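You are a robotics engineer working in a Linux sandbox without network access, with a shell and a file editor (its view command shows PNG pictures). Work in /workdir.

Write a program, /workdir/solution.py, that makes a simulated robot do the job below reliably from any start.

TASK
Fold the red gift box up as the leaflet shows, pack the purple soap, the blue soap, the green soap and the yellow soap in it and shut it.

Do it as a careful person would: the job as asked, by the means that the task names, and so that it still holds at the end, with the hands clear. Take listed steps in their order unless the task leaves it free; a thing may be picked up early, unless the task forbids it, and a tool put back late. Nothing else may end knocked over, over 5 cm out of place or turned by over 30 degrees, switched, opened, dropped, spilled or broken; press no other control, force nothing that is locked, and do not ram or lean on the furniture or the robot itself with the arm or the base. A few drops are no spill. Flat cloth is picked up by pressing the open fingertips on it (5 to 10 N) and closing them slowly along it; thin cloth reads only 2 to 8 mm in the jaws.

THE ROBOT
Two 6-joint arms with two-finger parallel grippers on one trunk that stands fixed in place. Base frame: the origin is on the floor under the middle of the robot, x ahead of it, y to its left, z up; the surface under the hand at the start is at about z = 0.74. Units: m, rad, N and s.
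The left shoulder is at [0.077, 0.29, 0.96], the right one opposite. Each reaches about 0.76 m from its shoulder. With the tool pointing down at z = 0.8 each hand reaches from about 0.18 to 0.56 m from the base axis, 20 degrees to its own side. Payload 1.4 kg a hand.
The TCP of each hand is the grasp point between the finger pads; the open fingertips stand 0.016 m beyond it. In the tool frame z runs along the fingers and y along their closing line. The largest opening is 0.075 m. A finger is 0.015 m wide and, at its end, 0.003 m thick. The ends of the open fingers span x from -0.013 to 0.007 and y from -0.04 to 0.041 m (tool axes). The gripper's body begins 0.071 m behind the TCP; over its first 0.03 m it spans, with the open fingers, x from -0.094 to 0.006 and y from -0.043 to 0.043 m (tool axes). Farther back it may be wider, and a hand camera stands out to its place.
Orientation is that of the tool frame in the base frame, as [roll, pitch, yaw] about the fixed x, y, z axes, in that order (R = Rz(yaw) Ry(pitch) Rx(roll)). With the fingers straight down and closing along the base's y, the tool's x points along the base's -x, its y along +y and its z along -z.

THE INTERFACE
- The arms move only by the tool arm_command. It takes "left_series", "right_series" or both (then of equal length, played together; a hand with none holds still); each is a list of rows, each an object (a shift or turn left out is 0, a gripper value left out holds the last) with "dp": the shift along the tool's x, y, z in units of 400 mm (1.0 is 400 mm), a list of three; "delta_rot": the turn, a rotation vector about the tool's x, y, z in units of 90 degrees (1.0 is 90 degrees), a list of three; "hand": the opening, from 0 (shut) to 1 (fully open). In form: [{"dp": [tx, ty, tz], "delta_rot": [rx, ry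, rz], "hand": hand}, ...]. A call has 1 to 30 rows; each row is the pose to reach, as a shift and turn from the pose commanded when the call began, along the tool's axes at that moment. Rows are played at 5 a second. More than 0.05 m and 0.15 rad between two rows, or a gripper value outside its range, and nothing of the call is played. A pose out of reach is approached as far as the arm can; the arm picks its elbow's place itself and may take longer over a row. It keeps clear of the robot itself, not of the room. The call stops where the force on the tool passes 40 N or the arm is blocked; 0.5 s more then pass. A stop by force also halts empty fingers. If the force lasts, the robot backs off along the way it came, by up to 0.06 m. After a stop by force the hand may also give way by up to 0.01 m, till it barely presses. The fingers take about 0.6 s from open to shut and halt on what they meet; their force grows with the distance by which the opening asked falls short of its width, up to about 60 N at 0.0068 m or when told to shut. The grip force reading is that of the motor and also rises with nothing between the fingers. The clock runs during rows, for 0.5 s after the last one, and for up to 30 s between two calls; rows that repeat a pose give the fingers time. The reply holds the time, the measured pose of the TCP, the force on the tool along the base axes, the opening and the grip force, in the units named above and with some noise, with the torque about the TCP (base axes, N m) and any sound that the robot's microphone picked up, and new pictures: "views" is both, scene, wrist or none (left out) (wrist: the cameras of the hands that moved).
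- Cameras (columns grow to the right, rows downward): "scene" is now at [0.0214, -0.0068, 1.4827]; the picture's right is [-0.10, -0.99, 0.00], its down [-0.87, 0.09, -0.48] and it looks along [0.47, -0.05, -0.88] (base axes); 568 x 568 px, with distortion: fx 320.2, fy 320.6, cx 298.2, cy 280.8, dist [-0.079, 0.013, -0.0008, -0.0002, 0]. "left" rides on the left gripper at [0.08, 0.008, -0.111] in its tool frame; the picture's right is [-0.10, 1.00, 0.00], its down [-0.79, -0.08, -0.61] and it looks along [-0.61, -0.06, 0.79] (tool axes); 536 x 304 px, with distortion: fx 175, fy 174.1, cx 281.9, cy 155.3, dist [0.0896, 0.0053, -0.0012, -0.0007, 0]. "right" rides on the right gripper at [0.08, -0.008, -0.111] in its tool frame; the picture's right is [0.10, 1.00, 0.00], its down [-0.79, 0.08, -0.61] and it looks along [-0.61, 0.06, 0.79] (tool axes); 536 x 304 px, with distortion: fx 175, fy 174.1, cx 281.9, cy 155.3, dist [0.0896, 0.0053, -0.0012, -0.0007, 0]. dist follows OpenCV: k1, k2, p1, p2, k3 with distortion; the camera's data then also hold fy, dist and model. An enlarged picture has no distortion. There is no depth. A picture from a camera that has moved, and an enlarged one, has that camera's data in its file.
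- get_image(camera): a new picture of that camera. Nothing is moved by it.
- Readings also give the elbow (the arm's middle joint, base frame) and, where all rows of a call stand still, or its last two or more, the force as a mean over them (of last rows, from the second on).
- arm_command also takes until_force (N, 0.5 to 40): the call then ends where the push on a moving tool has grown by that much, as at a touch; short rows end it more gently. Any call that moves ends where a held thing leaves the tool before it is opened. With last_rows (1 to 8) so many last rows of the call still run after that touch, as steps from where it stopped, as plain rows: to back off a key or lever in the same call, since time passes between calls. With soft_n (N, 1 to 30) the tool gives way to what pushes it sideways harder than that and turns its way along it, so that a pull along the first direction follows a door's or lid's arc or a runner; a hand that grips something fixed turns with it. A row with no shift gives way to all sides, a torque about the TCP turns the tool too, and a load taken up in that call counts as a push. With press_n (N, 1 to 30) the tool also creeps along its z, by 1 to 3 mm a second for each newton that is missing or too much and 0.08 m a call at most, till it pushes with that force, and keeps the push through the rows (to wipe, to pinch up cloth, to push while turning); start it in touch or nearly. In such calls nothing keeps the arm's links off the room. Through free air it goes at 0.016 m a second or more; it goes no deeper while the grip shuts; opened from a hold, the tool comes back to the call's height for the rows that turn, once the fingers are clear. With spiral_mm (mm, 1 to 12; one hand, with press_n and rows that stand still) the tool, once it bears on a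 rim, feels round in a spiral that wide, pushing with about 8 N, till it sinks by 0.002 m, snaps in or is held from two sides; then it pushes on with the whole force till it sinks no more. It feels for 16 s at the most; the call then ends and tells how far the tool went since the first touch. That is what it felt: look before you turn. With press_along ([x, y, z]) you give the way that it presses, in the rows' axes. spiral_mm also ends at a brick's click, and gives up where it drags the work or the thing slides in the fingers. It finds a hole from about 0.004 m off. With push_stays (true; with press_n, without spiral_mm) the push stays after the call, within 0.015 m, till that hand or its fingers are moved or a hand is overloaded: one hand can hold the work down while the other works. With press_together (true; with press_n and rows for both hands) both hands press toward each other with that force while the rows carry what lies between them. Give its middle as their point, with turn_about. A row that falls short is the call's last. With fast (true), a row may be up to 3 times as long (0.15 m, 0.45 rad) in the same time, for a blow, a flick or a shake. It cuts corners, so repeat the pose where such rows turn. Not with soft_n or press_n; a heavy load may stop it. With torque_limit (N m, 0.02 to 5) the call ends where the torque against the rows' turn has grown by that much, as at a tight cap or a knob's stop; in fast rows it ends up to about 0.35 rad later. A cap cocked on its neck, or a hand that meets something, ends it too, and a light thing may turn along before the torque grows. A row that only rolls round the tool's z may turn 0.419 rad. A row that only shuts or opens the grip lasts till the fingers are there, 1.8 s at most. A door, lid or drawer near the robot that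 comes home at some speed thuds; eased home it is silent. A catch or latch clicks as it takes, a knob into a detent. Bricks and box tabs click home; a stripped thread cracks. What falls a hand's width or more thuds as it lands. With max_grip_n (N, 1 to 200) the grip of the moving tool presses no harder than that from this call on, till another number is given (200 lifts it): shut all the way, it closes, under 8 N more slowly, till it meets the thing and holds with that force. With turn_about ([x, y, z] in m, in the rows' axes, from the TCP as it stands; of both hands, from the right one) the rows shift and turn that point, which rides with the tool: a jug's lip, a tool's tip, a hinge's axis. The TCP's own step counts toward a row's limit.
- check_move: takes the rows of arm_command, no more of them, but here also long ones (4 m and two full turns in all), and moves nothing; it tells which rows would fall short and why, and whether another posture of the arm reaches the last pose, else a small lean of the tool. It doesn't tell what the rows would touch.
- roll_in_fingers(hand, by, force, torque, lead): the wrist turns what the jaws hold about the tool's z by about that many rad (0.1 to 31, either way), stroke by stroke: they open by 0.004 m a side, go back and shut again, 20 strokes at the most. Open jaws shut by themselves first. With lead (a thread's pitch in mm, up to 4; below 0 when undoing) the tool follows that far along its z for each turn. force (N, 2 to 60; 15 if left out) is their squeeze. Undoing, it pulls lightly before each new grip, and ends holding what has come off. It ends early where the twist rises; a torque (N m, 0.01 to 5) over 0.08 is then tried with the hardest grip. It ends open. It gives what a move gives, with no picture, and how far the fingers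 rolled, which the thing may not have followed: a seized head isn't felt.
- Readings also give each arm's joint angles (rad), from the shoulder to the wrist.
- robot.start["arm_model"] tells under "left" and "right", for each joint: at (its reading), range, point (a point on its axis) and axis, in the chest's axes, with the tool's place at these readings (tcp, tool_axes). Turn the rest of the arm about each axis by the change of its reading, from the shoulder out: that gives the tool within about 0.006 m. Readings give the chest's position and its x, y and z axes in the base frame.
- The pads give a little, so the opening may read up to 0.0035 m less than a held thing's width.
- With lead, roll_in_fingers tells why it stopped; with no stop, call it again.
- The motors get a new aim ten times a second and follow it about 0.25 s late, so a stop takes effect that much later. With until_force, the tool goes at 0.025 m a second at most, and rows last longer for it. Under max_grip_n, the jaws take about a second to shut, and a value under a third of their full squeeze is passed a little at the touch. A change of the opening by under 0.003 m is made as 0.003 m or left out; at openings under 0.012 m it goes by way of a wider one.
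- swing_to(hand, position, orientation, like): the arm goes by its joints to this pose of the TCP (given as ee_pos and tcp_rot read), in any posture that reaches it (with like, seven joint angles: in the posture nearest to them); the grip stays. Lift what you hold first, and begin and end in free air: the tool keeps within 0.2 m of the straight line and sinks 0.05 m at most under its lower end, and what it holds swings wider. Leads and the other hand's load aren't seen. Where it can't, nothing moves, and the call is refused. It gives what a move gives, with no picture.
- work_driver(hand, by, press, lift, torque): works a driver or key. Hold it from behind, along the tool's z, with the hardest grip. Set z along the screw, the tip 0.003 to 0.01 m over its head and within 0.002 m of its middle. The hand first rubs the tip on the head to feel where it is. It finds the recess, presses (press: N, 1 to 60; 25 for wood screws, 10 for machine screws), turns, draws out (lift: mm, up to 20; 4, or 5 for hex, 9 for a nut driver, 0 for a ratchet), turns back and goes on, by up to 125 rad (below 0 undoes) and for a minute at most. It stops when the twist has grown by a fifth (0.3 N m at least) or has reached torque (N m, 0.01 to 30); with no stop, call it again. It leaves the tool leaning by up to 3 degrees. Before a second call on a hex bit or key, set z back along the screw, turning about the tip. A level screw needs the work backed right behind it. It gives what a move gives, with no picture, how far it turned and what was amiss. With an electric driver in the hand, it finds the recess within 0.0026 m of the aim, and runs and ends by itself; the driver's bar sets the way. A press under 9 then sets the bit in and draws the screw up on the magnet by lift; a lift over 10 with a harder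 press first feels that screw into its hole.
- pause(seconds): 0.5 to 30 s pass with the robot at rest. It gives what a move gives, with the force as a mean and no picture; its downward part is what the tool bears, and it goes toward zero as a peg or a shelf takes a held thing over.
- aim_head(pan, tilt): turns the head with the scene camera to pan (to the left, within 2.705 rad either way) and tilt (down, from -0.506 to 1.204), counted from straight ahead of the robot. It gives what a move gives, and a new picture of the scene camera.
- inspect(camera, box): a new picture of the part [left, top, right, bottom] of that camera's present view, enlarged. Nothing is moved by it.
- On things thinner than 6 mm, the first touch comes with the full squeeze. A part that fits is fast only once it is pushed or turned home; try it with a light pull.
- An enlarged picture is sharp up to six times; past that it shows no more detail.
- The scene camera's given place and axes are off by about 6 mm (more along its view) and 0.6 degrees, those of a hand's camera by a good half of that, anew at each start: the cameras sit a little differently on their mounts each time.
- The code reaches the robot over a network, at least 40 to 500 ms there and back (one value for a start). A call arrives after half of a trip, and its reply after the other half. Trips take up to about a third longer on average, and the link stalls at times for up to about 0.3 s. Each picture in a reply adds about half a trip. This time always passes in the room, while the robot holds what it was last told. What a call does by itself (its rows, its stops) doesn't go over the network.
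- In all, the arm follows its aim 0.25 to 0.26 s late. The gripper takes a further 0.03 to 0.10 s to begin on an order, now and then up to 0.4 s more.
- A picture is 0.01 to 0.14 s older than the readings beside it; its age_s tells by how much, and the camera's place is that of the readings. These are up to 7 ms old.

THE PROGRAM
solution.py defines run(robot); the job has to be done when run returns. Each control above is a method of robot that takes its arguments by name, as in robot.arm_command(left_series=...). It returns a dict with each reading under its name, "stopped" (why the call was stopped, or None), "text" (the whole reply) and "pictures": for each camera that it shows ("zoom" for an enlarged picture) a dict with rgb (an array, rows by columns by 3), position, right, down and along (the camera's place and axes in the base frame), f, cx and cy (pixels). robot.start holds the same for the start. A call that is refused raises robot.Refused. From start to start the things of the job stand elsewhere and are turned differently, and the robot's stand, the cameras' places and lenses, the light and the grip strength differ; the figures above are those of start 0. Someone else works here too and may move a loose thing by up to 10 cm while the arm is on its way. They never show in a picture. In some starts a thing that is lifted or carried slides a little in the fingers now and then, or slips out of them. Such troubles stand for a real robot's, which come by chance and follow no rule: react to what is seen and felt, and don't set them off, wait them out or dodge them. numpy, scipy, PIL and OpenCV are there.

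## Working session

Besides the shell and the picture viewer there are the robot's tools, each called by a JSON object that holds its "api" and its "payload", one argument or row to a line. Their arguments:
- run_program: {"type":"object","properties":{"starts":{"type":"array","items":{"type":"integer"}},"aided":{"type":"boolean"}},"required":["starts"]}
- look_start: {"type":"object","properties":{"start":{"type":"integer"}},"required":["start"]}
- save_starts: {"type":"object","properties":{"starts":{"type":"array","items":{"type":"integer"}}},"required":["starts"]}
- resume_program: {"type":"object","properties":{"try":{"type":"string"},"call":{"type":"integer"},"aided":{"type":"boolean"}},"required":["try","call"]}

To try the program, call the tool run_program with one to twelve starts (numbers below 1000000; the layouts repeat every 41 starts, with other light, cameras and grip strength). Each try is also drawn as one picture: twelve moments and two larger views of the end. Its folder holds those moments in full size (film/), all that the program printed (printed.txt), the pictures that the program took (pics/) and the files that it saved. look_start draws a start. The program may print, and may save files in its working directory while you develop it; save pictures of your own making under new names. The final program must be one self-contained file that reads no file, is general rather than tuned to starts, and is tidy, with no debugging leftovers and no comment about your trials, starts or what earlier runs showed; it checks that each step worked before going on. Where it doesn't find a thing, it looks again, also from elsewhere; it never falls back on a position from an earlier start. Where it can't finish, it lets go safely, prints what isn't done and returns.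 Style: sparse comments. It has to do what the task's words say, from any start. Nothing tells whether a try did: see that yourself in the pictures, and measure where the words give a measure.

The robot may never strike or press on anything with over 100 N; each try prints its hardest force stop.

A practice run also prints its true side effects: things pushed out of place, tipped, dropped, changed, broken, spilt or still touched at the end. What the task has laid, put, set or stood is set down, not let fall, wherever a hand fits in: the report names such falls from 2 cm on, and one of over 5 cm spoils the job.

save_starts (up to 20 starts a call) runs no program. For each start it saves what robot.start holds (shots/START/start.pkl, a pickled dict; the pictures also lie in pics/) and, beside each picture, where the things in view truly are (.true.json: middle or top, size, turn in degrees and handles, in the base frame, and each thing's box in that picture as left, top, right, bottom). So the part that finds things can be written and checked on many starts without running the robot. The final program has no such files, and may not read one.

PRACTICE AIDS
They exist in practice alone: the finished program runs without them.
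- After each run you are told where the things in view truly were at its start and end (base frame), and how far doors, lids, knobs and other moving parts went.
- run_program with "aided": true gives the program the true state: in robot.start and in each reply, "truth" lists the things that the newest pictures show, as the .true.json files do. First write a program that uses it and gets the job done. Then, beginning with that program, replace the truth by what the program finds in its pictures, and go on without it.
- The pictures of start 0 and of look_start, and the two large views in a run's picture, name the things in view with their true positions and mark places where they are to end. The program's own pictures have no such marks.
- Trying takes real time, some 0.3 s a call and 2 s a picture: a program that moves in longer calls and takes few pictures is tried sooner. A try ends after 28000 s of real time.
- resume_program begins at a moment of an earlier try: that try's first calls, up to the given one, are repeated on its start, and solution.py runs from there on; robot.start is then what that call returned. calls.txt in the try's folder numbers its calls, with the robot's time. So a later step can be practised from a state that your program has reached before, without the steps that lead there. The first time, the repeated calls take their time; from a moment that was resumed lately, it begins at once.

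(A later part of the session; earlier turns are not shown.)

```bash
cd /workdir; cat src/h_strokes.py
```

```text
# Strokes are laid out for a box at HOME, each for many ways of holding the hand at once.
LEVEL, EVERY_WAY = EX + EY, EX + EY + UP


class Path:
    def __init__(self, liking, line=0):
        self.liking, self.line = liking, line + 0 * liking
        self.poses, self.loads, self.openings, self.boxes = [], [], [], []
        self.marks, self.steered, self.grips = {}, {}, {}

    def add(self, T, opening, box, force=(0, 0, 0), at=None, mark=None, times=1, steer=None, grip=None):
        """A pose, with the force that the hand is to exert there at the given point.
        Along the axes given by steer, the force is then adjusted till the hand is there."""
        tip = T[:, :3, 3]
        force = force + 0 * tip
        if grip:
            self.grips[len(self.poses)] = grip
        self.poses += [T] * times
        self.loads += [np.c_[force, np.cross((tip if at is None else at) - tip, force)]] * times
        self.openings += [opening] * times
        self.boxes += [box] * times
        if mark:
            self.marks[len(self.poses)] = mark
        if steer is not None:
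            self.steered[len(self.poses)] = steer

    def row_of(self, wanted):
        return next((row for row, mark in self.marks.items() if mark == wanted), None)

    def stack(self):
        self.poses, self.loads = np.stack(self.poses, 1), np.stack(self.loads, 1)
        self.openings = np.array(self.openings)
        return self

    def finish(self, moving, most, rng, allowed=True):
        """Drops the ways in which the hand would run into the table or the box."""
        self.stack()
        self.spare = np.where(allowed, 99.0, -1.0) + 0 * self.liking
        for i in spaced(len(self.boxes), 12):
            left = self.spare > 0
            P = hand_spheres(self.poses[left, i], self.openings[i])
            spare = off_things(P, [TOP] + self.boxes[i].blocks(moving), True) / MM
            self.spare[left] = np.minimum(self.spare[left], spare * 3)
        keep = rng.permutation(np.flatnonzero(self.spare > 0))[:most]
        for name in ("poses", "loads", "spare", "liking", "line"):
            setattr(self, name, getattr(self, name)[keep])
        self.keys = key_steps(self.poses[:20], self.loads[:20]) if len(keep) else []
        return self


def spaced(n, most):
    return np.unique(np.linspace(0, n - 1, most).round().astype(int))


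def key_steps(poses, loads):
    """The few steps that differ most from each other."""
    look = np.concatenate([poses[..., :3, 3], poses[..., :3, 2] * 0.2, poses[..., :3, 0] * 0.1, loads[..., :3] * 0.003], -1)
    unlike = np.linalg.norm(look[:, :, None] - look[:, None], axis=-1).mean(0)
    keys = list(np.unravel_index(np.argmax(unlike), unlike.shape))
    while len(keys) < 6 and unlike[keys].min(0).max() > 0.025:
        keys.append(np.argmax(unlike[keys].min(0)))
    return keys


class Job:
    """What one hand does to some panels while the other holds the box, and how they should stand after it."""

    def __init__(self, work, helper, moving, after):
        self.work, self.helper, self.moving, self.after = work, helper, moving, after
        self.keys = np.unique([*work.keys, *helper.keys, work.row_of("latch") or 0]).astype(int)
        self.corners = np.concatenate([work.boxes[i].corners() for i in spaced(len(work.boxes), 8)])


def leaning(rng, count, most):
    way, yaw = rng.uniform(0, 2 * np.pi, (2, count))
    lean = most * DEG * np.sqrt(rng.uniform(0, 1, count))
    return frame(np.c_[np.sin(lean) * np.cos(way), np.sin(lean) * np.sin(way), -np.cos(lean)],
                 np.c_[np.cos(yaw), np.sin(yaw), 0 * yaw])


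def lean_of(R):
    return np.arccos(np.clip(-R[..., 2, 2], -1, 1)) / DEG


def astride(out, lean, tilt, flip):
    """A hand whose jaws close across a crease: its axes, the way to its outer finger, the way down its pads
    and the offset from the lowest corner of the fingertips to their middle."""
    lean = (lean + 0 * tilt)[:, None] * DEG
    down, across = -(UP * np.cos(lean) + out * np.sin(lean)), out * np.cos(lean) - UP * np.sin(lean)
    R = frame(down, flip[:, None] * np.cross(UP, out)) @ turn(tilt[:, None] * DEG * EY)
    return R, across, down, -down * 0.007 * np.abs(np.sin(tilt * DEG))[:, None]


def finger_edges():
    up = np.arange(0, 67, 3.0)
    thick = np.interp(up, [0, 15, 30, 48, 66], [3, 6, 12, 20, 27])
    straight, slanted = 7 + up / 33, -7 - np.interp(up, [0, 15, 30, 66], [0, 14, 29, 62])
    return MM * np.concatenate([np.c_[x, y * thick, -up] for x, y in ((straight, 0), (straight, 1), (slanted, 0), (slanted, 0.8))])


ONE_FINGER = finger_edges()
SHUT_FINGERS = np.r_[ONE_FINGER, ONE_FINGER * [1, -1, 1]]


def against(box, name, T, points):
    """Brings the hand along the panel's normal until it touches the outer face. Returns poses and contacts."""
    F, (middle, half) = box.frames[name], EXTENT[name]
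    local = inv(F) @ T
    P = points @ np.swapaxes(local[:, :3, :3], 1, 2) + local[:, None, :3, 3]
    height = np.where((np.abs(P[..., :2] - middle[:2, 3]) < half[:2]).all(-1), P[..., 2], P[..., 2] - 0.03)
    contact = P[np.arange(len(P)), np.argmax(height, 1)]
    depth = contact[:, 2:] + HALF_CARD
    return shifted(T, -depth * F[:3, 2]), apply(F, contact - depth * UP)


def resting(points, R):
    """Poses in which the lowest corner of the shut fingertips just touches these points."""
    return pose(points + UP * (np.abs(R[:, 2, :2]) @ [0.007, 0.003])[:, None], R)


def pin(work, low, high, press, rng, across=EX):
    """Shut fingertips that hold the card on the table against the other hand's push.
    At a latch, they go to the top of the front wall in between."""
    latch, count = work.row_of("latch"), len(work.boxes)
    R = leaning(rng, 8000 if latch else 1600, 55)
    spot = np.c_[rng.uniform(low, high, (len(R), 2)) * MM, np.full(len(R), TABLE + 2 * HALF_CARD)]
    T = resting(spot, R)
    path = Path(-lean_of(R) / 20, spot @ across)
    felt = work.row_of("table") or min(work.steered)
    for i, (box, push) in enumerate(zip(work.boxes, work.loads[..., :3].mean(0) * LEVEL)):
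        if i == latch:
            end = -np.sign(R[:, :1, 2]) * rng.uniform(0.05, 0.082, (len(R), 1))
            path.add(resting(box.point(0, -82, 51.5) + end * EX, R), 0, box, -22 * UP)
            continue
        first, last = (0, count) if not latch else (0, latch) if i < latch else (latch + 1, count)
        early = min(i - first, 1.7 * (last - 1 - i))
        height, force = np.interp(early, [0, 1, 2, 3], [0.04, 0.012, 0.003, 0]), np.interp(early, [2, 3, 5], [0, 5, press])
        force = min(force, np.interp(i, [felt - 1, felt + 2], [6, press]))
        path.add(shifted(T, height * UP), 0, box, -force * UP - push * max(0, 1 - 6 / (np.linalg.norm(push) + 1e-6)))
    if not latch:
        return path.finish((), 450, rng)
    crosswise, slope = np.abs(R[:, 1, 0]), -R[:, 2, 0] * np.sign(R[:, 1, 0])
    path.liking += 6 * (crosswise - 1) - 8 * np.abs(slope)
    return path.finish((), 900, rng, (crosswise > 0.45) & (-0.2 < slope) & (slope < 0.4))


TILTS = (-40, -30, -20, -10, 0, 10, 20, 30, 40)


def seat(path, T, opening, box, out, at, squeeze, feels):
    """Brings the outer fingertip down beside a panel, feels for the table, and slides it against the edge."""
    outside = shifted(T, 0.007 * out)
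    path.add(shifted(outside, 0.04 * UP + 0.008 * out), opening, box, times=1 if path.poses else 3)
    path.add(shifted(outside, 0.012 * UP + 0.002 * out), opening, box)
    path.add(shifted(outside, 0.005 * UP), opening, box, steer=EVERY_WAY)
    for force in feels:
        path.add(outside, opening, box, -force * UP, at, "table", 2)
    for down, inward in ((5, 0.5), (4, 1), (3, 1.1)):
        path.add(T, opening, box, -down * UP * bool(feels) - inward * squeeze * out, at)


def prise(path, box, names, edge_on_panel, out, tilt, flip):
    """A flat panel is too stiff for friction alone. So the inner fingertip bears on the card beside it,
    the jaws squeeze its edge, and the hand rolls it up."""
    edge = apply(box.but(dict.fromkeys(names, 0)).frames[names[-1]], edge_on_panel)
    shares, goal, heel = ([1], 27, 0.018) if len(names) == 1 else ([0, 0.57, 0.43], 57, 0.023)
    span = edge_on_panel[0, 0] + heel
    heel = edge - span * out + 2 * HALF_CARD * UP

    def held(outer, lean, opening):
        R, across, _, rise = astride(out, lean, tilt, flip)
        return pose(outer - across * opening / 2 + rise, R)

    def row(T, opening, X, on_heel, on_edge, **more):
        down = on_heel + on_edge
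        path.add(T, opening, X, -down * UP - 8 * out, heel + (edge - heel) * on_edge / down, **more)

    seat(path, held(edge, 7, span), span, box, out, edge, 8, (4, 13))
    row(held(edge, 4.8, span), span, box, 3, 4)
    row(held(edge, 2.6, span), span, box, 7, 4, mark="press")
    row(held(edge, 2.6, span), span, box, 17, 3, mark="press")
    row(held(edge, 2.6, span), span - 0.012, box, 17, 3, mark="press", times=10, grip=13)
    for angle in (0.5, 3, *range(7, goal + 1, 5)):
        X = box.but(zip(names, angle * np.array(shares)))
        outer = apply(X.frames[names[-1]], edge_on_panel)
        line = (outer - heel)[0]
        T = held(outer, -np.arctan2(line[2], line @ out) / DEG, np.linalg.norm(line))
        row(T, span - 0.012 - 0.008 * (angle > 32), X, 19, -min(6, angle / 2.5) * shares[-1] ** 0.5,
            mark="press" if angle in (12, 32) else None)
    T = held(edge + UP * 0.02 + 0.004 * out, -8, span + 0.006)
    path.add(T, span + 0.007, X, times=2, grip=200)
    path.add(shifted(T, 0.015 * UP + 0.004 * out), span + 0.007, box)


def lever(box, names, length, angles, moment, leans, alongs, rng, finish):
    """The outer pad, pressed against a panel's free edge, lifts it by friction and folds it over."""
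    name, out = names[-1], np.cross(box.frames[names[0]][:3, 1], UP)
    flip, which, tilt, along = every((1, -1), range(len(leans)), TILTS, alongs)
    first, last = np.array(leans, float)[which.astype(int)].T
    edge_on_panel = MM * np.c_[length + 0 * along, along, -1.5 + 0 * along]
    line = apply(box.frames[name], edge_on_panel) @ np.cross(UP, out)
    path = Path(-np.abs(first - 12) / 6 - np.abs(tilt) / 14 - np.abs(along - np.mean(alongs)) / 40, line)
    if apply(box.frames[name], edge_on_panel[0])[2] < TABLE + 0.007:
        prise(path, box, names, edge_on_panel, out, tilt, flip)
    start, top = sum(angles[0]), max(sum(angles[-1]), 100)
    squeeze, steps = np.interp(start, [0, 7, 40], [9, 7, 2]), []
    for state in angles:
        X, angle = box.but(zip(names, state)), sum(state)
        F = X.frames[name]
        R, across, down, rise = astride(out, first + (last - first) * max(0, angle - 60) / (top - 60), tilt, flip)
        opening = np.interp(angle, [30, 80], [0.05, 0.03])
        edge = apply(F, edge_on_panel)
        if not steps:
            below = min(0.014, edge[0, 2] - TABLE)
        depth = np.interp(angle - start, [25, 60], [below, 0.012]) if start > 3 else below
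        on_edge = (across @ F[:3, 0] > 0)[:, None]
        tip = edge + depth * np.where(on_edge, down, -F[:3, 0])
        at = np.where(on_edge, edge, tip)
        push = moment(angle) / ((at - F[:3, 3]) @ F[:3, :1]) * min(1, (angle - start) / (14 + 0.5 * start))
        force = push * F[:3, 2] - np.interp(angle - start, [20, 60], [squeeze, 1 if start > 3 else 6]) * F[:3, 0]
        steps.append((pose(tip - across * opening / 2 + rise, R), opening, X, force, at))
    T, opening, X, _, at = steps[0]
    seat(path, T, opening, X, out, at, squeeze, (4, 13) if start < 3 else (5,) if below < 0.014 else ())
    for down in (2, 0.6):
        path.add(T, opening, X, -down * UP - 1.1 * squeeze * out, at)
    check = start < 30
    for state, step in zip(angles[1:], steps[1:]):
        if check and sum(state) >= start + 21:
            path.add(*step, "held", steer=UP)
            check = False
        elif sum(state) > start + 30 and start > 3:
            path.add(*step, "deepest" if state is angles[-1] else None, steer=EVERY_WAY)
        else:
            path.add(*step)
    for T, opening, X, _, _ in steps[::-1][:finish]:
        path.add(T, opening, X)
    path.add(shifted(T, 0.025 * UP + 0.008 * out), opening, X)
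    path.add(shifted(T, 0.045 * UP + 0.012 * out), opening, X, times=3)
    return path.finish(names, 250, rng)


def rising(start, goal):
    start = start if start >= 9 else 7
    early = [start + a for a in (0, 2, 5, 9, 15, 21, 28, 35) if start + a < goal and (start < 30 or a % 15 == 0)]
    return [(a,) for a in early + [a for a in (55, 70, 85, 100, 114, 127, 138, 148, 162) if early[-1] + 5 < a < goal - 5] + [goal]]


LEANS = (15, 0), (8, 0), (8, -10)


def fold_side(box, name, rng):
    def moment(angle):
        return np.interp(angle, [25, 60, 130, 138, 146, 155], [0.26, 0.13, 0.2, 0.36, 0.55, 0.62])

    work = lever(box, [name], 48.2, rising(box.angles[name], 157), moment, LEANS, (-35, 0, 35), rng, 7)
    after = {name: 86, "front ear" + name[-1]: -32, "back ear" + name[-1]: -32}
    return Job(work, pin(work, (-40, -55), (40, 55), 17, rng, box.frames[name][:3, 1]), [name], after)


def fold_wing(box, name, rng):
    def moment(angle):
        return np.interp(angle, [25, 60, 160, 172], [0.22, 0.12, 0.2, 0.35])

    alongs = np.sign(FLAT[name][1, 1]) * np.array([-8, 14, 36])
    work = lever(box, [name], 40, rising(box.angles[name], 172), moment, LEANS, alongs, rng, 7)
    return Job(work, pin(work, (-45, 190), (45, 275), 17, rng, box.frames[name][:3, 1]), [name], {name: 96})


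def fold_flap(box, name, rng):
    def moment(angle):
        return np.interp(angle, [25, 60], [0.22, 0.12])

    work = lever(box, [name], 38.8, rising(box.angles[name], 122), moment, LEANS, (-30, 0, 30), rng, 4)
    return Job(work, pin(work, (-50, 145), (50, 240), 17, rng, -EX), [name], {name: 68})


def raise_front(box, name, rng):
    names = ["front", "rim", "inner"]
    now = np.array([box.angles[n] for n in names])
    way = np.array([(0, 0, 0), (1, 1, 1), (2, 2, 2), (4, 4, 4), (8, 8, 7), (12, 13, 10), (18, 20, 12), (27, 26, 12),
                    (42, 30, 11), (57, 32, 10), (72, 32, 10), (84, 32, 10)])
    way = list(way + np.linspace(1, 0, len(way))[:, None] * (now if now @ [2, 1, 1] > 9 else [0, 7, 4]))
    work = lever(box, names, 44.6, way, lambda angle: 0.12, ((15, 0), (8, 0), (8, -15)), (-18, 0, 18), rng, 4)
    return Job(work, pin(work, (-42, -10), (42, 70), 17, rng), names, {"front": 38, "rim": 25, "inner": 5})


def roll_front(box, name, rng):
    """The inner finger rolls the wall's top over the ears; then both fingers take the double wall."""
    names = ["front", "rim", "inner"]
    flip, lean, tilt, along = every((1, -1), (-8, 0, 10), TILTS, (-46, -23, 0, 23, 46))
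    path = Path(-np.abs(lean) / 8 - np.abs(tilt) / 16)
    now = np.array([box.angles[n] for n in names])
    # Three angles, how far from its crease the inner wall is touched, the opening and the push.
    way = [(0, 0, 0, 34, 60, 0), ((now[0] + 88) / 2, 0, 0, 34, 60, 1), (89, 25, 7, 34, 60, 2), (90, 48, 12, 28, 60, 4),
           (90, 58, 20, 20, 60, 7), (90, 72, 20, 13, 54, 11), (90, 88, 16, 12, 46, 14), (90, 88, 16, 12, 46, 14),
           (90, 86, 26, 22, 46, 7), (90, 84, 40, 32, 44, 5), (90, 82, 60, 34, 35, 4)]
    for *state, reach, opening, push in way:
        state = np.maximum(state, now * [1, 1, 0.6 if push > 4 else 1])
        X, opening = box.but(zip(names, state)), opening * MM
        F = X.frames["inner"]
        R, across, _, rise = astride(-EY, lean * np.interp(sum(state[1:]), [90, 140], [1, 0]), tilt, flip)
        T = pose(apply(F, MM * np.c_[reach + 0 * along, along, 0 * along]) + across * opening / 2 + rise, R)
        inward = np.c_[np.ones(len(R)), -np.sign(dot(R[..., 1], across)), np.ones(len(R))]
        T, at = against(X, "inner", T, (ONE_FINGER + EY * opening / 2) * inward[:, None])
        if not path.poses:
            path.add(shifted(T, 0.04 * UP - 0.02 * EY), opening, X, times=3)
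            path.add(shifted(T, -0.008 * EY - 0.012 * F[:3, 2]), opening, X, times=2, steer=EVERY_WAY)
        path.add(T, opening, X, push * F[:3, 2], at)
    X = box.but(zip(names, (90, 90, 90)))
    for opening, height in ((27, 17), (20, 14), (13, 15), (0, 16), (0, 17)):
        T = pose(X.point(0, max(opening, 9.6) / 2 - 88, height) + along[:, None] * MM * F[:3, 1] + rise, R)
        path.add(T, opening * MM, X, mark="squeezed", times=2)
    path.add(T, 0, X, times=3, grip=9)
    for depth in (0.002, 0.004, 0.005, 0.005, 0.005):
        path.add(shifted(T, -depth * UP), 0, X, -7 * UP)
    path.marks[len(path.poses)] = "latch"
    path.add(shifted(T, -0.003 * UP), 0, X, -4 * UP, times=6)
    path.add(T, 0.034, X, times=3, grip=200)
    for height in (0.02, 0.045, 0.065, 0.065, 0.065):
        path.add(shifted(T, height * UP), 0.034, X)
    work = path.finish(names + ["front ear+", "front ear-"], 250, rng)
    helper = pin(work, (-65, 10), (65, 70), 17, rng, 0 * EX)
    return Job(work, helper, names, {"front": 89.4, "rim": 85, "inner": 94, "front ear+": 90, "front ear-": 90,
                                     "side+": 89, "side-": 89})


def fold_ear(box, name, rng):
    """Shut fingers sweep an ear round. Until the sides are locked they must touch it low down."""
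    front = name.startswith("front")
    goal, height = (145, -0.01) if front else (176, 0.004)
    first = leaning(rng, 12000 if front else 900, 50)
    swing = rng.normal(0, [0.2, 0.2, 0.7], (len(first), 3)) * (rng.uniform(size=(len(first), 1)) < 0.7)
    path, low = Path(-np.linalg.norm(swing, axis=1)), True
    start = box.angles[name]
    steps = []
    for share in np.linspace(0, 1, 15):
        angle = start + (goal - start) * share
        X = box.but({name: angle})
        F = X.frames[name]
        R = turn(swing * (share - 0.5)) @ first
        T, at = against(X, name, pose(apply(F, [0.044, height * np.sign(F[2, 1]), 0]), R), SHUT_FINGERS)
        push = np.interp(angle, [130, 175], [1.6, 3]) * min(1, (angle - start) / 20)
        steps.append((T, 0, X, push * F[:3, 2], at))
        low = low & ((at - F[:3, 3]) @ F[:3, 0] > 0.028) & ((at[:, 2] < TABLE + 0.03) | (not front) | (angle > 50))
    path.liking -= lean_of(first) / 25 + (at[:, 2] - TABLE) * (70 if front else 0)
    outside = shifted(steps[0][0], -0.009 * box.frames[name][:3, 2])
    for up in (0.05, 0.03, 0.012, 0.004, 0):
        path.add(shifted(outside, up * UP), 0, box, steer=None if up else EVERY_WAY)
    for i, step in enumerate(steps):
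        path.add(*step, "deepest" if step is steps[-1] else None, steer=LEVEL if i > 6 and i % 2 == 0 else None)
    for (T, _, X, _, _), up in zip(steps[-2::-1], (0, 0, 0, 0.005, 0.02, 0.05)):
        path.add(shifted(T, up * UP), 0, X, times=3 if up == 0.05 else 1)
    work = path.finish([name], 250, rng, low)
    return Job(work, pin(work, (-65, -60), (65, 60), 12, rng, 0 * EX), [name], {name: 77 if front else 96})


def raise_back(box, name, rng):
    """The lid is taken by a wing and led up, so that first its own crease bends and then that of the back wall."""
    side, flip, tilt, along = every((1, -1), (1, -1), (22, 30, 38, 46), (0.05, 0.065, 0.08, 0.095))
    now = np.array([box.angles["back"], box.angles["lid"]])
    F = box.frames["lid"]
    rise = np.array([box.frames["wing+" if s < 0 else "wing-"][:3, 0] for s in side])
    sin, cos = np.sin(tilt * DEG)[:, None], np.cos(tilt * DEG)[:, None]
    R = frame(-rise * cos - F[:3, 0] * sin, flip[:, None] * (F[:3, 0] * cos - rise * sin))
    grip = inv(F) @ pose(apply(F, np.c_[along, 0.087 * side, 0 * side]) + rise * (0.012 + 0.007 * sin), R)
    path = Path(-np.abs(along - 0.065) * 50)
    for height in (0.045, 0.045, 0.045, 0.03, 0.012, 0):
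        path.add(F @ shifted(grip, height * UP), 0.026, box, steer=None if height else EVERY_WAY)
    path.add(F @ grip, 0, box, mark="squeezed", times=4)
    way = [now, np.maximum(now, (2, 25)), (6, 68), (35, 46), (68, 15), (32, 30)][1 if now[1] > 25 else 0:]
    for start, end in zip(way, way[1:]):
        for share in np.linspace(0.2, 1, 5):
            X = box.but(zip(("back", "lid"), np.add(start, np.subtract(end, start) * share)))
            F = X.frames["lid"]
            path.add(F @ grip, 0, X, 1.5 * F[:3, 2] * (end is not way[-1]), steer=EVERY_WAY if share == 1 else None)
    path.add(F @ grip, 0.026, X, times=3)
    for height in (0.015, 0.04, 0.05, 0.05):
        path.add(F @ shifted(grip, height * UP), 0.026, X)
    work = path.finish(["wing+", "wing-"], 250, rng)
    return Job(work, pin(work, (-55, -15), (55, 55), 17, rng, 0 * EX), ["back"], {"back": 32, "lid": 30})


def shut_lid(box, name, rng):
    """One hand stands the back wall up and bears down on the lid with a finger on each.
    The other backs the front wall and then guides the flap in behind it."""
    names = ["back", "lid", "flap"]
    flip, first, tilt, along = every((1, -1), (56, 48), TILTS, (-20, 0, 20))
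    work = Path((first - 56) / 4 - np.abs(tilt) / 14 - np.abs(along) / 15)
    back, lid = min(box.angles["back"], 60), min(box.angles["lid"], 50)
    side = MM * np.c_[0 * along, along, 0 * along]

    def fork(back, lid, at, lean, opening, push, hold=0, mark=None, away=0):
        X = box.but({"back": back, "lid": lid})
        F = X.frames["lid"]
        R, across, down, rise = astride(EY, lean, tilt, flip)
        upper = apply(F, side + [at * MM, 0, -0.003])
        T = pose(upper + across * (opening / 2 + 3) * MM + rise + away, R)
        force = push * (F[:3, 2] + 0.3 * F[:3, 0] * (80 < back and at < 62))
        work.add(T, opening * MM, X, force, upper, mark)
        work.loads[-1] = work.loads[-1] + np.c_[-hold * EY + 0 * upper, np.cross(across * opening * MM / 2, -hold * EY)]

    def wrapped(lid, moment, hold, **more):
        below, tips = 0.024, 0.075
        at = np.sqrt(tips ** 2 - (below * np.cos((90 - lid) * DEG)) ** 2) - below * np.sin((90 - lid) * DEG) - 0.003
        lean = np.arcsin((below + 0.003 + at * np.sin((90 - lid) * DEG)) / tips) / DEG
        fork(90, lid, at / MM, lean, 72, moment / at, hold, **more)

    for away in (0.07 * EY + 0.025 * UP, 0.04 * EY + 0.01 * UP, 0.012 * EY):
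        fork(back, lid, 10, first, 0, 0, away=away)
    for share, at, opening in ((0, 10, 0), (0.2, 10, 0), (0.4, 12, 15), (0.6, 15, 35), (0.8, 19, 55), (1, 24, 72)):
        fork(back + (90 - back) * share, lid + (max(lid + 4, 42) - lid) * share, at, first + (48 - first) * share,
             opening, 4.5 * share ** 0.5)
    for lid, at in ((49, 36), (53, 48), (56, 58)):
        fork(90, lid, at, 48, 72, 2.6)
    wrapped(61, 0.15, 1)
    wrapped(66, 0.18, 1.5, mark="ajar")
    backing = len(work.poses)
    for hold in (0, 0, 0, 0, 0, 1, 2, 2):
        wrapped(67, 0.18, hold)
    for lid, moment in ((72, 0.2), (78, 0.25), (84, 0.3), (88, 0.35)):
        wrapped(lid, moment, 2)
    for moment in (0.35, 0.35, 0.45, 0.55, 0.55):
        wrapped(90, moment, 1)
    for away in (0, 0.01 * EY + 0.01 * UP, 0.02 * EY + 0.05 * UP):
        wrapped(90, 0, 0, away=away)

    horn = leaning(rng, 6000, 48)
    P = SHUT_FINGERS @ np.swapaxes(horn, 1, 2)
    P -= P[..., 2].min(1)[:, None, None] * UP
    lead = [np.where(np.abs(P[..., 2] - z) < 0.004, P[..., 1], -1).max(1) for z in (0.003, 0.02, 0.038)]
    upright = np.all([(-0.2 < slope) & (slope < 0.02) for slope in np.diff(lead, axis=0) / 0.0175], 0)
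    horn, lead = horn[upright], lead[0][upright]
    stop = turn([25 * DEG, 0, 0]) @ horn
    helper = Path(-np.abs(np.arcsin(horn[:, 0, 2])) * 4)

    def guide(R, y, z, push=0):
        P = SHUT_FINGERS[SHUT_FINGERS[:, 2] == 0] @ np.swapaxes(R, 1, 2)
        tip = box.point(0, y, z) - np.c_[np.zeros(len(R)), P[..., 1].max(1), P[..., 2].min(1)]
        helper.add(pose(tip, R), 0, work.boxes[len(helper.poses)], push * EY)

    for y, z in ((-115, 50), (-100, 34), (-90, 32)):
        guide(stop, y, z)
    while len(helper.poses) < backing:
        guide(stop, -88.5, 32, -0.8 * work.loads[len(helper.poses)][0, 1])
    guide(stop, -105, 36)
    guide(stop, -120, 54)
    for y, push in ((-122, 0), (-108, 0), (-95, 0), (-84, 1)) + ((-74, 1.5),) * 6:
        guide(horn, y, 53, push)
    for y, z in ((-88, 55), (-108, 60)):
        guide(horn, y, z)
    while len(helper.poses) < len(work.poses):
        guide(horn, -120, 70)
    return Job(work.finish(names, 250, rng), helper.finish(["flap", "lid"], 350, rng), names,
               {"back": 87.5, "lid": 94, "flap": 86})


STAGES = [(fold_side, ("side+", "side-")), (fold_ear, ("front ear+", "front ear-")), (raise_front, ("front",)),
          (roll_front, ("inner",)), (fold_ear, ("back ear+", "back ear-")), (fold_wing, ("wing+", "wing-")),
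          (fold_flap, ("flap",)), (raise_back, ("back",)), (shut_lid, ("lid",))]
```

```bash
cd /workdir; cat src/k_fold.py src/m_main.py
```

```text
class Stroke:
    """Plays one way of a path for each hand; the first hand leads. The readings tell how far its soft arm lags,
    and its force is adjusted to that."""

    def __init__(self, rig, place, *parts):
        self.rig, (self.hand, self.work, _) = rig, parts[0]
        self.helpers = [who for who, _, _ in parts[1:]]
        self.poses = {who: place @ path.poses[way] for who, path, way in parts}
        self.loads = {who: loads_at(place, path.loads[way]) for who, path, way in parts}
        self.openings = {who: path.openings for who, path, _ in parts}
        self.done, self.extra, self.grip = 1, np.zeros(3), 200

    def get_set(self):
        for who in self.helpers + [self.hand]:
            if not self.rig.travel(who, self.poses[who][0], self.openings[who][0]):
                raise Stopped

    def miss(self):
        return (self.poses[self.hand][self.done - 1] - self.rig.where(self.hand))[:3, 3]

    def advance(self, end):
        pushing = self.loads[self.hand].any(1)
        lasting = np.cumprod(pushing[self.done:end])[:, None]
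        rows = {}
        for who in self.poses:
            poses, loads, openings = (v[who][self.done:end] for v in (self.poses, self.loads, self.openings))
            extra = self.extra * lasting * (1 if who == self.hand else -LEVEL)
            rows[who] = list(zip(self.rig.loaded(who, poses, loads[:, :3] + extra, loads[:, 3:]), openings))
        self.grip = self.work.grips.get(self.done, self.grip)
        if not self.rig.play(rows, max_grip_n=self.grip):
            raise Stopped
        self.done, self.extra = end, self.extra * lasting[-1]
        for who in self.helpers:
            self.bear(who)

    def bear(self, hand):
        """Lifts or lowers a hand a little that doesn't bear down as hard as it should."""
        wanted = -self.loads[hand][self.done - 1, 2]
        excess = self.rig.reply[hand + "_force"][2] - wanted - 2
        if wanted > 3:
            self.rig.trim[hand] += UP * (excess - np.clip(excess, -2, 2)) / 4500

    def steer(self, tolerance):
        end, axes = self.done, self.work.steered[self.done]
        push = self.loads[self.hand][end - 1, :3] * axes
        for attempt in range(4):
            miss = self.miss() * axes
            if push.any():
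                self.extra += 0.8 * self.rig.force_for(self.hand, self.poses[self.hand][end - 1], miss)
                self.extra *= 8 / max(8, np.linalg.norm(self.extra))
            else:
                self.rig.trim[self.hand] = np.clip(self.rig.trim[self.hand] + 0.8 * miss, -0.015, 0.015)
            lag = miss @ unit(push) if push.any() else 2 * np.linalg.norm(miss)
            if attempt == 3 and lag > 0.014:
                raise Stopped
            if attempt == 3 or lag < tolerance:
                return
            self.done -= 1
            self.advance(end)

    def latch(self):
        """While the leading hand holds the double wall, the other bears down on its top till the tabs click home."""
        rig, helper = self.rig, self.helpers[0]
        for across in (0, -0.004, 0.003):
            press(rig, helper, shifted(self.poses[helper][self.done], across * rig.box.T[:3, 1]), 23)
            if rig.clicks:
                break
        self.done += 1
        rig.travel(helper, self.poses[helper][self.done])

    def play(self):
        work, last = self.work, len(self.work.boxes)
        while self.done < last:
            self.advance(min(stop for stop in (*work.marks, *work.steered, *work.grips, last) if stop > self.done))
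            mark, miss = work.marks.get(self.done), self.miss()
            if (mark == "held" and np.linalg.norm(miss[:2]) > 0.016) or (mark == "press" and miss[2] > 0.011):
                raise Stopped
            if mark == "table":
                self.poses[self.hand] = shifted(self.poses[self.hand], -np.clip(miss[2], -0.008, 0.008) * UP)
            if mark == "press":
                self.bear(self.hand)
            if mark == "latch":
                self.latch()
            if self.done in work.steered:
                self.steer(0.002 if mark == "deepest" else 0.008)


def perform(rig, job, hand, way, helpers_way):
    """Plays a job with both hands, unless the box has moved by the time they are ready."""
    stroke = Stroke(rig, rig.box.place, (hand, job.work, way), (OTHER[hand], job.helper, helpers_way))
    rig.clicks = 0
    try:
        stroke.get_set()
        if box_still_there(rig):
            stroke.play()
            rig.box = rig.box.but(job.after)
    except Stopped:
        rig.back_off(hand, OTHER[hand])


def press(rig, hand, start, force, shift=0 * UP):
    """Shut fingertips bear down on a thing, and draw it along the table if a shift is given."""
    path, end = Path(np.zeros(1)), shifted(start, shift)

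    def row(T, height=0, force=(0, 0, 0), **more):
        path.add(shifted(T, height * UP)[None], 0, None, force, **more)

    row(start, 0.03)
    row(start, 0.012)
    row(start, 0.005, steer=EVERY_WAY)
    row(start, 0, -0.4 * force * UP, mark="press", times=2)
    for share in (0.6, 0.8):
        row(start, 0, -share * force * UP)
    row(start, 0, -force * UP, mark="press", times=2)
    if shift.any():
        pull = force * (0.4 * unit(shift) - UP)
        for i, T in enumerate(between(start, end, 0.012)):
            row(T, 0, pull, mark="press" if i % 4 == 3 else None)
        row(end, 0, pull, mark="deepest", steer=LEVEL)
    row(end, 0, -force * UP)
    for height in (0, 0.015, 0.04):
        row(end, height)
    stroke = Stroke(rig, np.eye(4), (hand, path.stack(), 0))
    try:
        stroke.get_set()
        stroke.play()
    except Stopped:
        rig.back_off(hand)


def drag_blank(rig, goal):
    shift = goal[:3, 3] - rig.box.place[:3, 3]
    spots = rig.rng.uniform(-1, 1, (800, 1)) * 0.04 * unit(shift) + rig.box.point(0, 0, 3)
    poses = resting(spots, leaning(rig.rng, len(spots), 45))
    options = []
    for hand in SIDE:
        merit = np.minimum(*(rig.merit(hand, shifted(poses, d), 0, touching=True) for d in (0 * shift, shift)))
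        value = np.minimum(merit, 12) - lean_of(poses) / 8
        options.append((value.max(), hand, np.argmax(value)))
    _, hand, k = max(options)
    press(rig, hand, poses[k], 11, shift)
    rig.box = rig.box.but(T=goal @ HOME)


def ways_between(start, goal):
    """Ways for the box to slide: straight, or with the turn made earlier or later."""
    d = gap(start, goal)
    n = int(max(np.linalg.norm(d[:3]) / 0.02, abs(d[5]) / 0.07)) + 4
    t = np.linspace(0, 1, n)
    return [pose(start[:3, 3] + np.outer(shift, d[:3]), turn(np.outer(spin, d[3:])) @ start[:3, :3])
            for shift, spin in ((t, t), (t, t ** 3), (t ** 3, t), (t ** 0.4, t ** 4), (t ** 4, t ** 0.4))]


def way_for_box(room, box, goal, soaps):
    """The clearest of those ways and its clearance."""
    rim = rim_of(box.but(T=HOME))
    blocks = room.fixtures + ROBOT_BLOCKS[1:] + list(soaps)
    ways = ways_between(box.place, goal)
    spare = [min(0.015, distances(np.array([apply(T, rim) for T in way[1:]]), blocks).min()) for way in ways]
    return ways[np.argmax(spare)], max(spare)


def wall_grips(box):
    """Ways to take the box at HOME by an upright wall."""
    grips, likings = [], []
    flip, tilt, along = every((1, -1), TILTS, (-0.04, 0, 0.04))
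    for name in ("side+", "side-", "front") if folded(box, "inner") else ("side+", "side-"):
        if 55 < box.angles[name] < 110:
            F = box.but(T=HOME).frames[name]
            R = frame(-F[:3, 0], flip[:, None] * F[:3, 1]) @ turn(tilt[:, None] * DEG * EY)
            height = 0.027 + 0.007 * np.abs(np.sin(tilt * DEG))
            grips.append(pose(apply(F, np.c_[height, along, 0 * along + 0.0034 * (name == "front")]), R))
            likings.append(-np.abs(tilt) / 15 - np.abs(along) * 20)
    return np.concatenate(grips), np.concatenate(likings)


def tow_box(rig, goal):
    """Takes the box by a wall and slides it as far toward the goal as one hand can."""
    way = way_for_box(rig.room, rig.box, goal, rig.room.soap_blocks())[0]
    grips, liking = wall_grips(rig.box)
    options = []
    for hand in SIDE:
        merit = rig.merit(hand, shifted(way[0] @ grips, 0.04 * UP), 0.03)
        for n, place in enumerate(way):
            box = rig.box.but(T=place @ HOME)
            merit = np.minimum(merit, rig.merit(hand, place @ grips, 0.025, box, touching=True) + 3)
            value = np.where(merit > 2, np.minimum(merit, 10) + liking + 40 * n / len(way), -99)
            options.append((value.max(), hand, np.argmax(value), n))
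    value, hand, k, n = max(options)
    if value < -90 or n < 1:
        raise Failed("no hand can move the box")
    first, last = way[0] @ grips[k], way[n] @ grips[k]
    rig.travel(hand, shifted(first, 0.04 * UP), 0.025)
    if box_still_there(rig):
        rows = [shifted(first, 0.02 * UP), first, first] + [(first, 0)] * 3 + list(way[1:n + 1] @ grips[k])
        rows += [last] * 2 + [(last, 0.022)] * 3 + [shifted(last, 0.02 * UP), shifted(last, 0.045 * UP)]
        if not rig.play({hand: rows}):
            rig.back_off(hand)
        rig.box = rig.box.but(T=way[n] @ HOME)
    rig.stand_aside(hand)


def move_box(rig, goal):
    for attempt in range(4):
        (tow_box if can_turn(rig.box) else drag_blank)(rig, goal)
        see_box(rig)
        d = gap(rig.box.place, goal)
        if np.linalg.norm(d[:2]) < 0.012 and (abs(d[5]) < 4 * DEG or not can_turn(rig.box)):
            return


def nominal_jobs():
    box, jobs = Box(HOME), {}
    for name, make in MAKERS.items():
        while not folded(box, name):
            jobs[name] = make(box, name, np.random.default_rng(0))
            box = box.but(jobs[name].after)
    return jobs


def plan_places(rig, jobs):
    """Goes through all jobs in thought, as if the soaps were not there. Gives for each job its place
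    and the points that the box and the fingers will pass."""
    box, plan, names = rig.box, {}, list(jobs)
    while names:
        pair = [name for name in names[:2] if name[:-1] == names[0][:-1]]
        ways = {name: best_way(rig, jobs[name], box.place, thorough=True) for name in pair}
        name, passed = next((name for name in pair if ways[name][0] >= GOOD), None), []
        if name is None:
            name = names[0]
            place = find_place(rig, [jobs[name] for name in names], box)
            if place is None:
                raise Failed(f"there is no place on the table where the {name} can be folded")
            passed += [apply(T, rim_of(box.but(T=HOME))) for T in way_for_box(rig.room, box, place, ())[0]]
            box = box.but(T=place @ HOME)
            ways[name] = best_way(rig, jobs[name], place, thorough=True)
        job, (_, _, way, helpers_way) = jobs[name], ways[name]
        for path, k in ((job.work, way), (job.helper, helpers_way)):
            passed.append(hand_spheres(box.place @ path.poses[k], path.openings).reshape(-1, 3))
        passed = np.concatenate(passed + [rim_of(box)])
        plan[name], box = (box.place, passed[passed[:, 2] < TABLE + 0.04]), box.but(job.after)
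        names.remove(name)
    return plan
ENOUGH = {"side": 80, "front ear": 68, "front": 22, "back ear": 89, "wing": 88, "flap": 52}
MAKERS = {name: make for make, names in STAGES for name in names}


def folded(box, name, tries=0):
    angles = box.angles
    if name == "inner":
        return angles["front"] > 80 and angles["rim"] + angles["inner"] > 165
    if name == "back":
        return angles["back"] > 22
    if name == "lid":
        return angles["back"] > 80 and angles["back"] + angles["lid"] > 173
    return angles[name] >= ENOUGH[name.rstrip("+-")] - 3 * min(tries, 3)


def get_ready(rig, name, jobs, plan, tries=0):
    """Clears the way, and moves the box if the job can't be done well where it is. Returns the job and how to do it."""
    ahead = list(plan)[list(plan).index(name):]
    for attempt in range(4):
        clear_the_table(rig, plan[name][1], np.concatenate([plan[n][1] for n in ahead]), plan["lid"][0][:3, 3])
        job = MAKERS[name](rig.box.but(T=HOME), name, np.random.default_rng(tries))
        job.work.liking += rig.rng.normal(0, min(tries, 2), len(job.work.liking))
        soaps = rig.room.soap_blocks([n for n, T in rig.room.soaps.items() if in_tray(rig.box, T)])
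        score, *way = best_way(rig, job, rig.box.place, soaps, True)
        if score >= GOOD - 4 * attempt and way[0]:
            return job, way

        def allowed(place):
            return way_for_box(rig.room, rig.box, place, soaps)[1] > 0.003

        place = plan[name][0]
        if attempt or not allowed(place) or best_way(rig, job, place, soaps, True)[0] < max(GOOD - 2, score + 1):
            place = find_place(rig, [job] + [jobs[n] for n in ahead[1:]], rig.box, soaps, allowed)
        if place is not None and np.abs(gap(place, rig.box.place) * [1, 1, 0, 0, 0, 0.2]).max() > 0.012:
            move_box(rig, place)
    raise Failed(f"there is no way to fold the {name}")


def fold(rig, name, jobs, plan):
    for tries in range(9):
        if folded(rig.box, name, tries):
            return
        job, way = get_ready(rig, name, jobs, plan, tries)
        earlier = {name: rig.box.angles[name] for name in job.after}
        perform(rig, job, *way)
        look(rig, earlier)
    raise Failed(f"the {name} does not stay folded")


def do_the_job(rig):
    survey(rig)
    look(rig)
    for hand in SIDE:
        calibrate(rig, hand)
    jobs = nominal_jobs()
    plan = plan_places(rig, jobs)
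    for name in list(plan)[:-1]:
        fold(rig, name, jobs, plan)
    get_ready(rig, "lid", jobs, plan)
    pack(rig)
    fold(rig, "lid", jobs, plan)


def run(robot):
    rig = Rig(robot)
    try:
        do_the_job(rig)
        print("The box is folded, packed and shut.")
    except (Failed, robot.Refused) as trouble:
        print(f"Not done: {trouble}.")
        rig.back_off(*SIDE)
```

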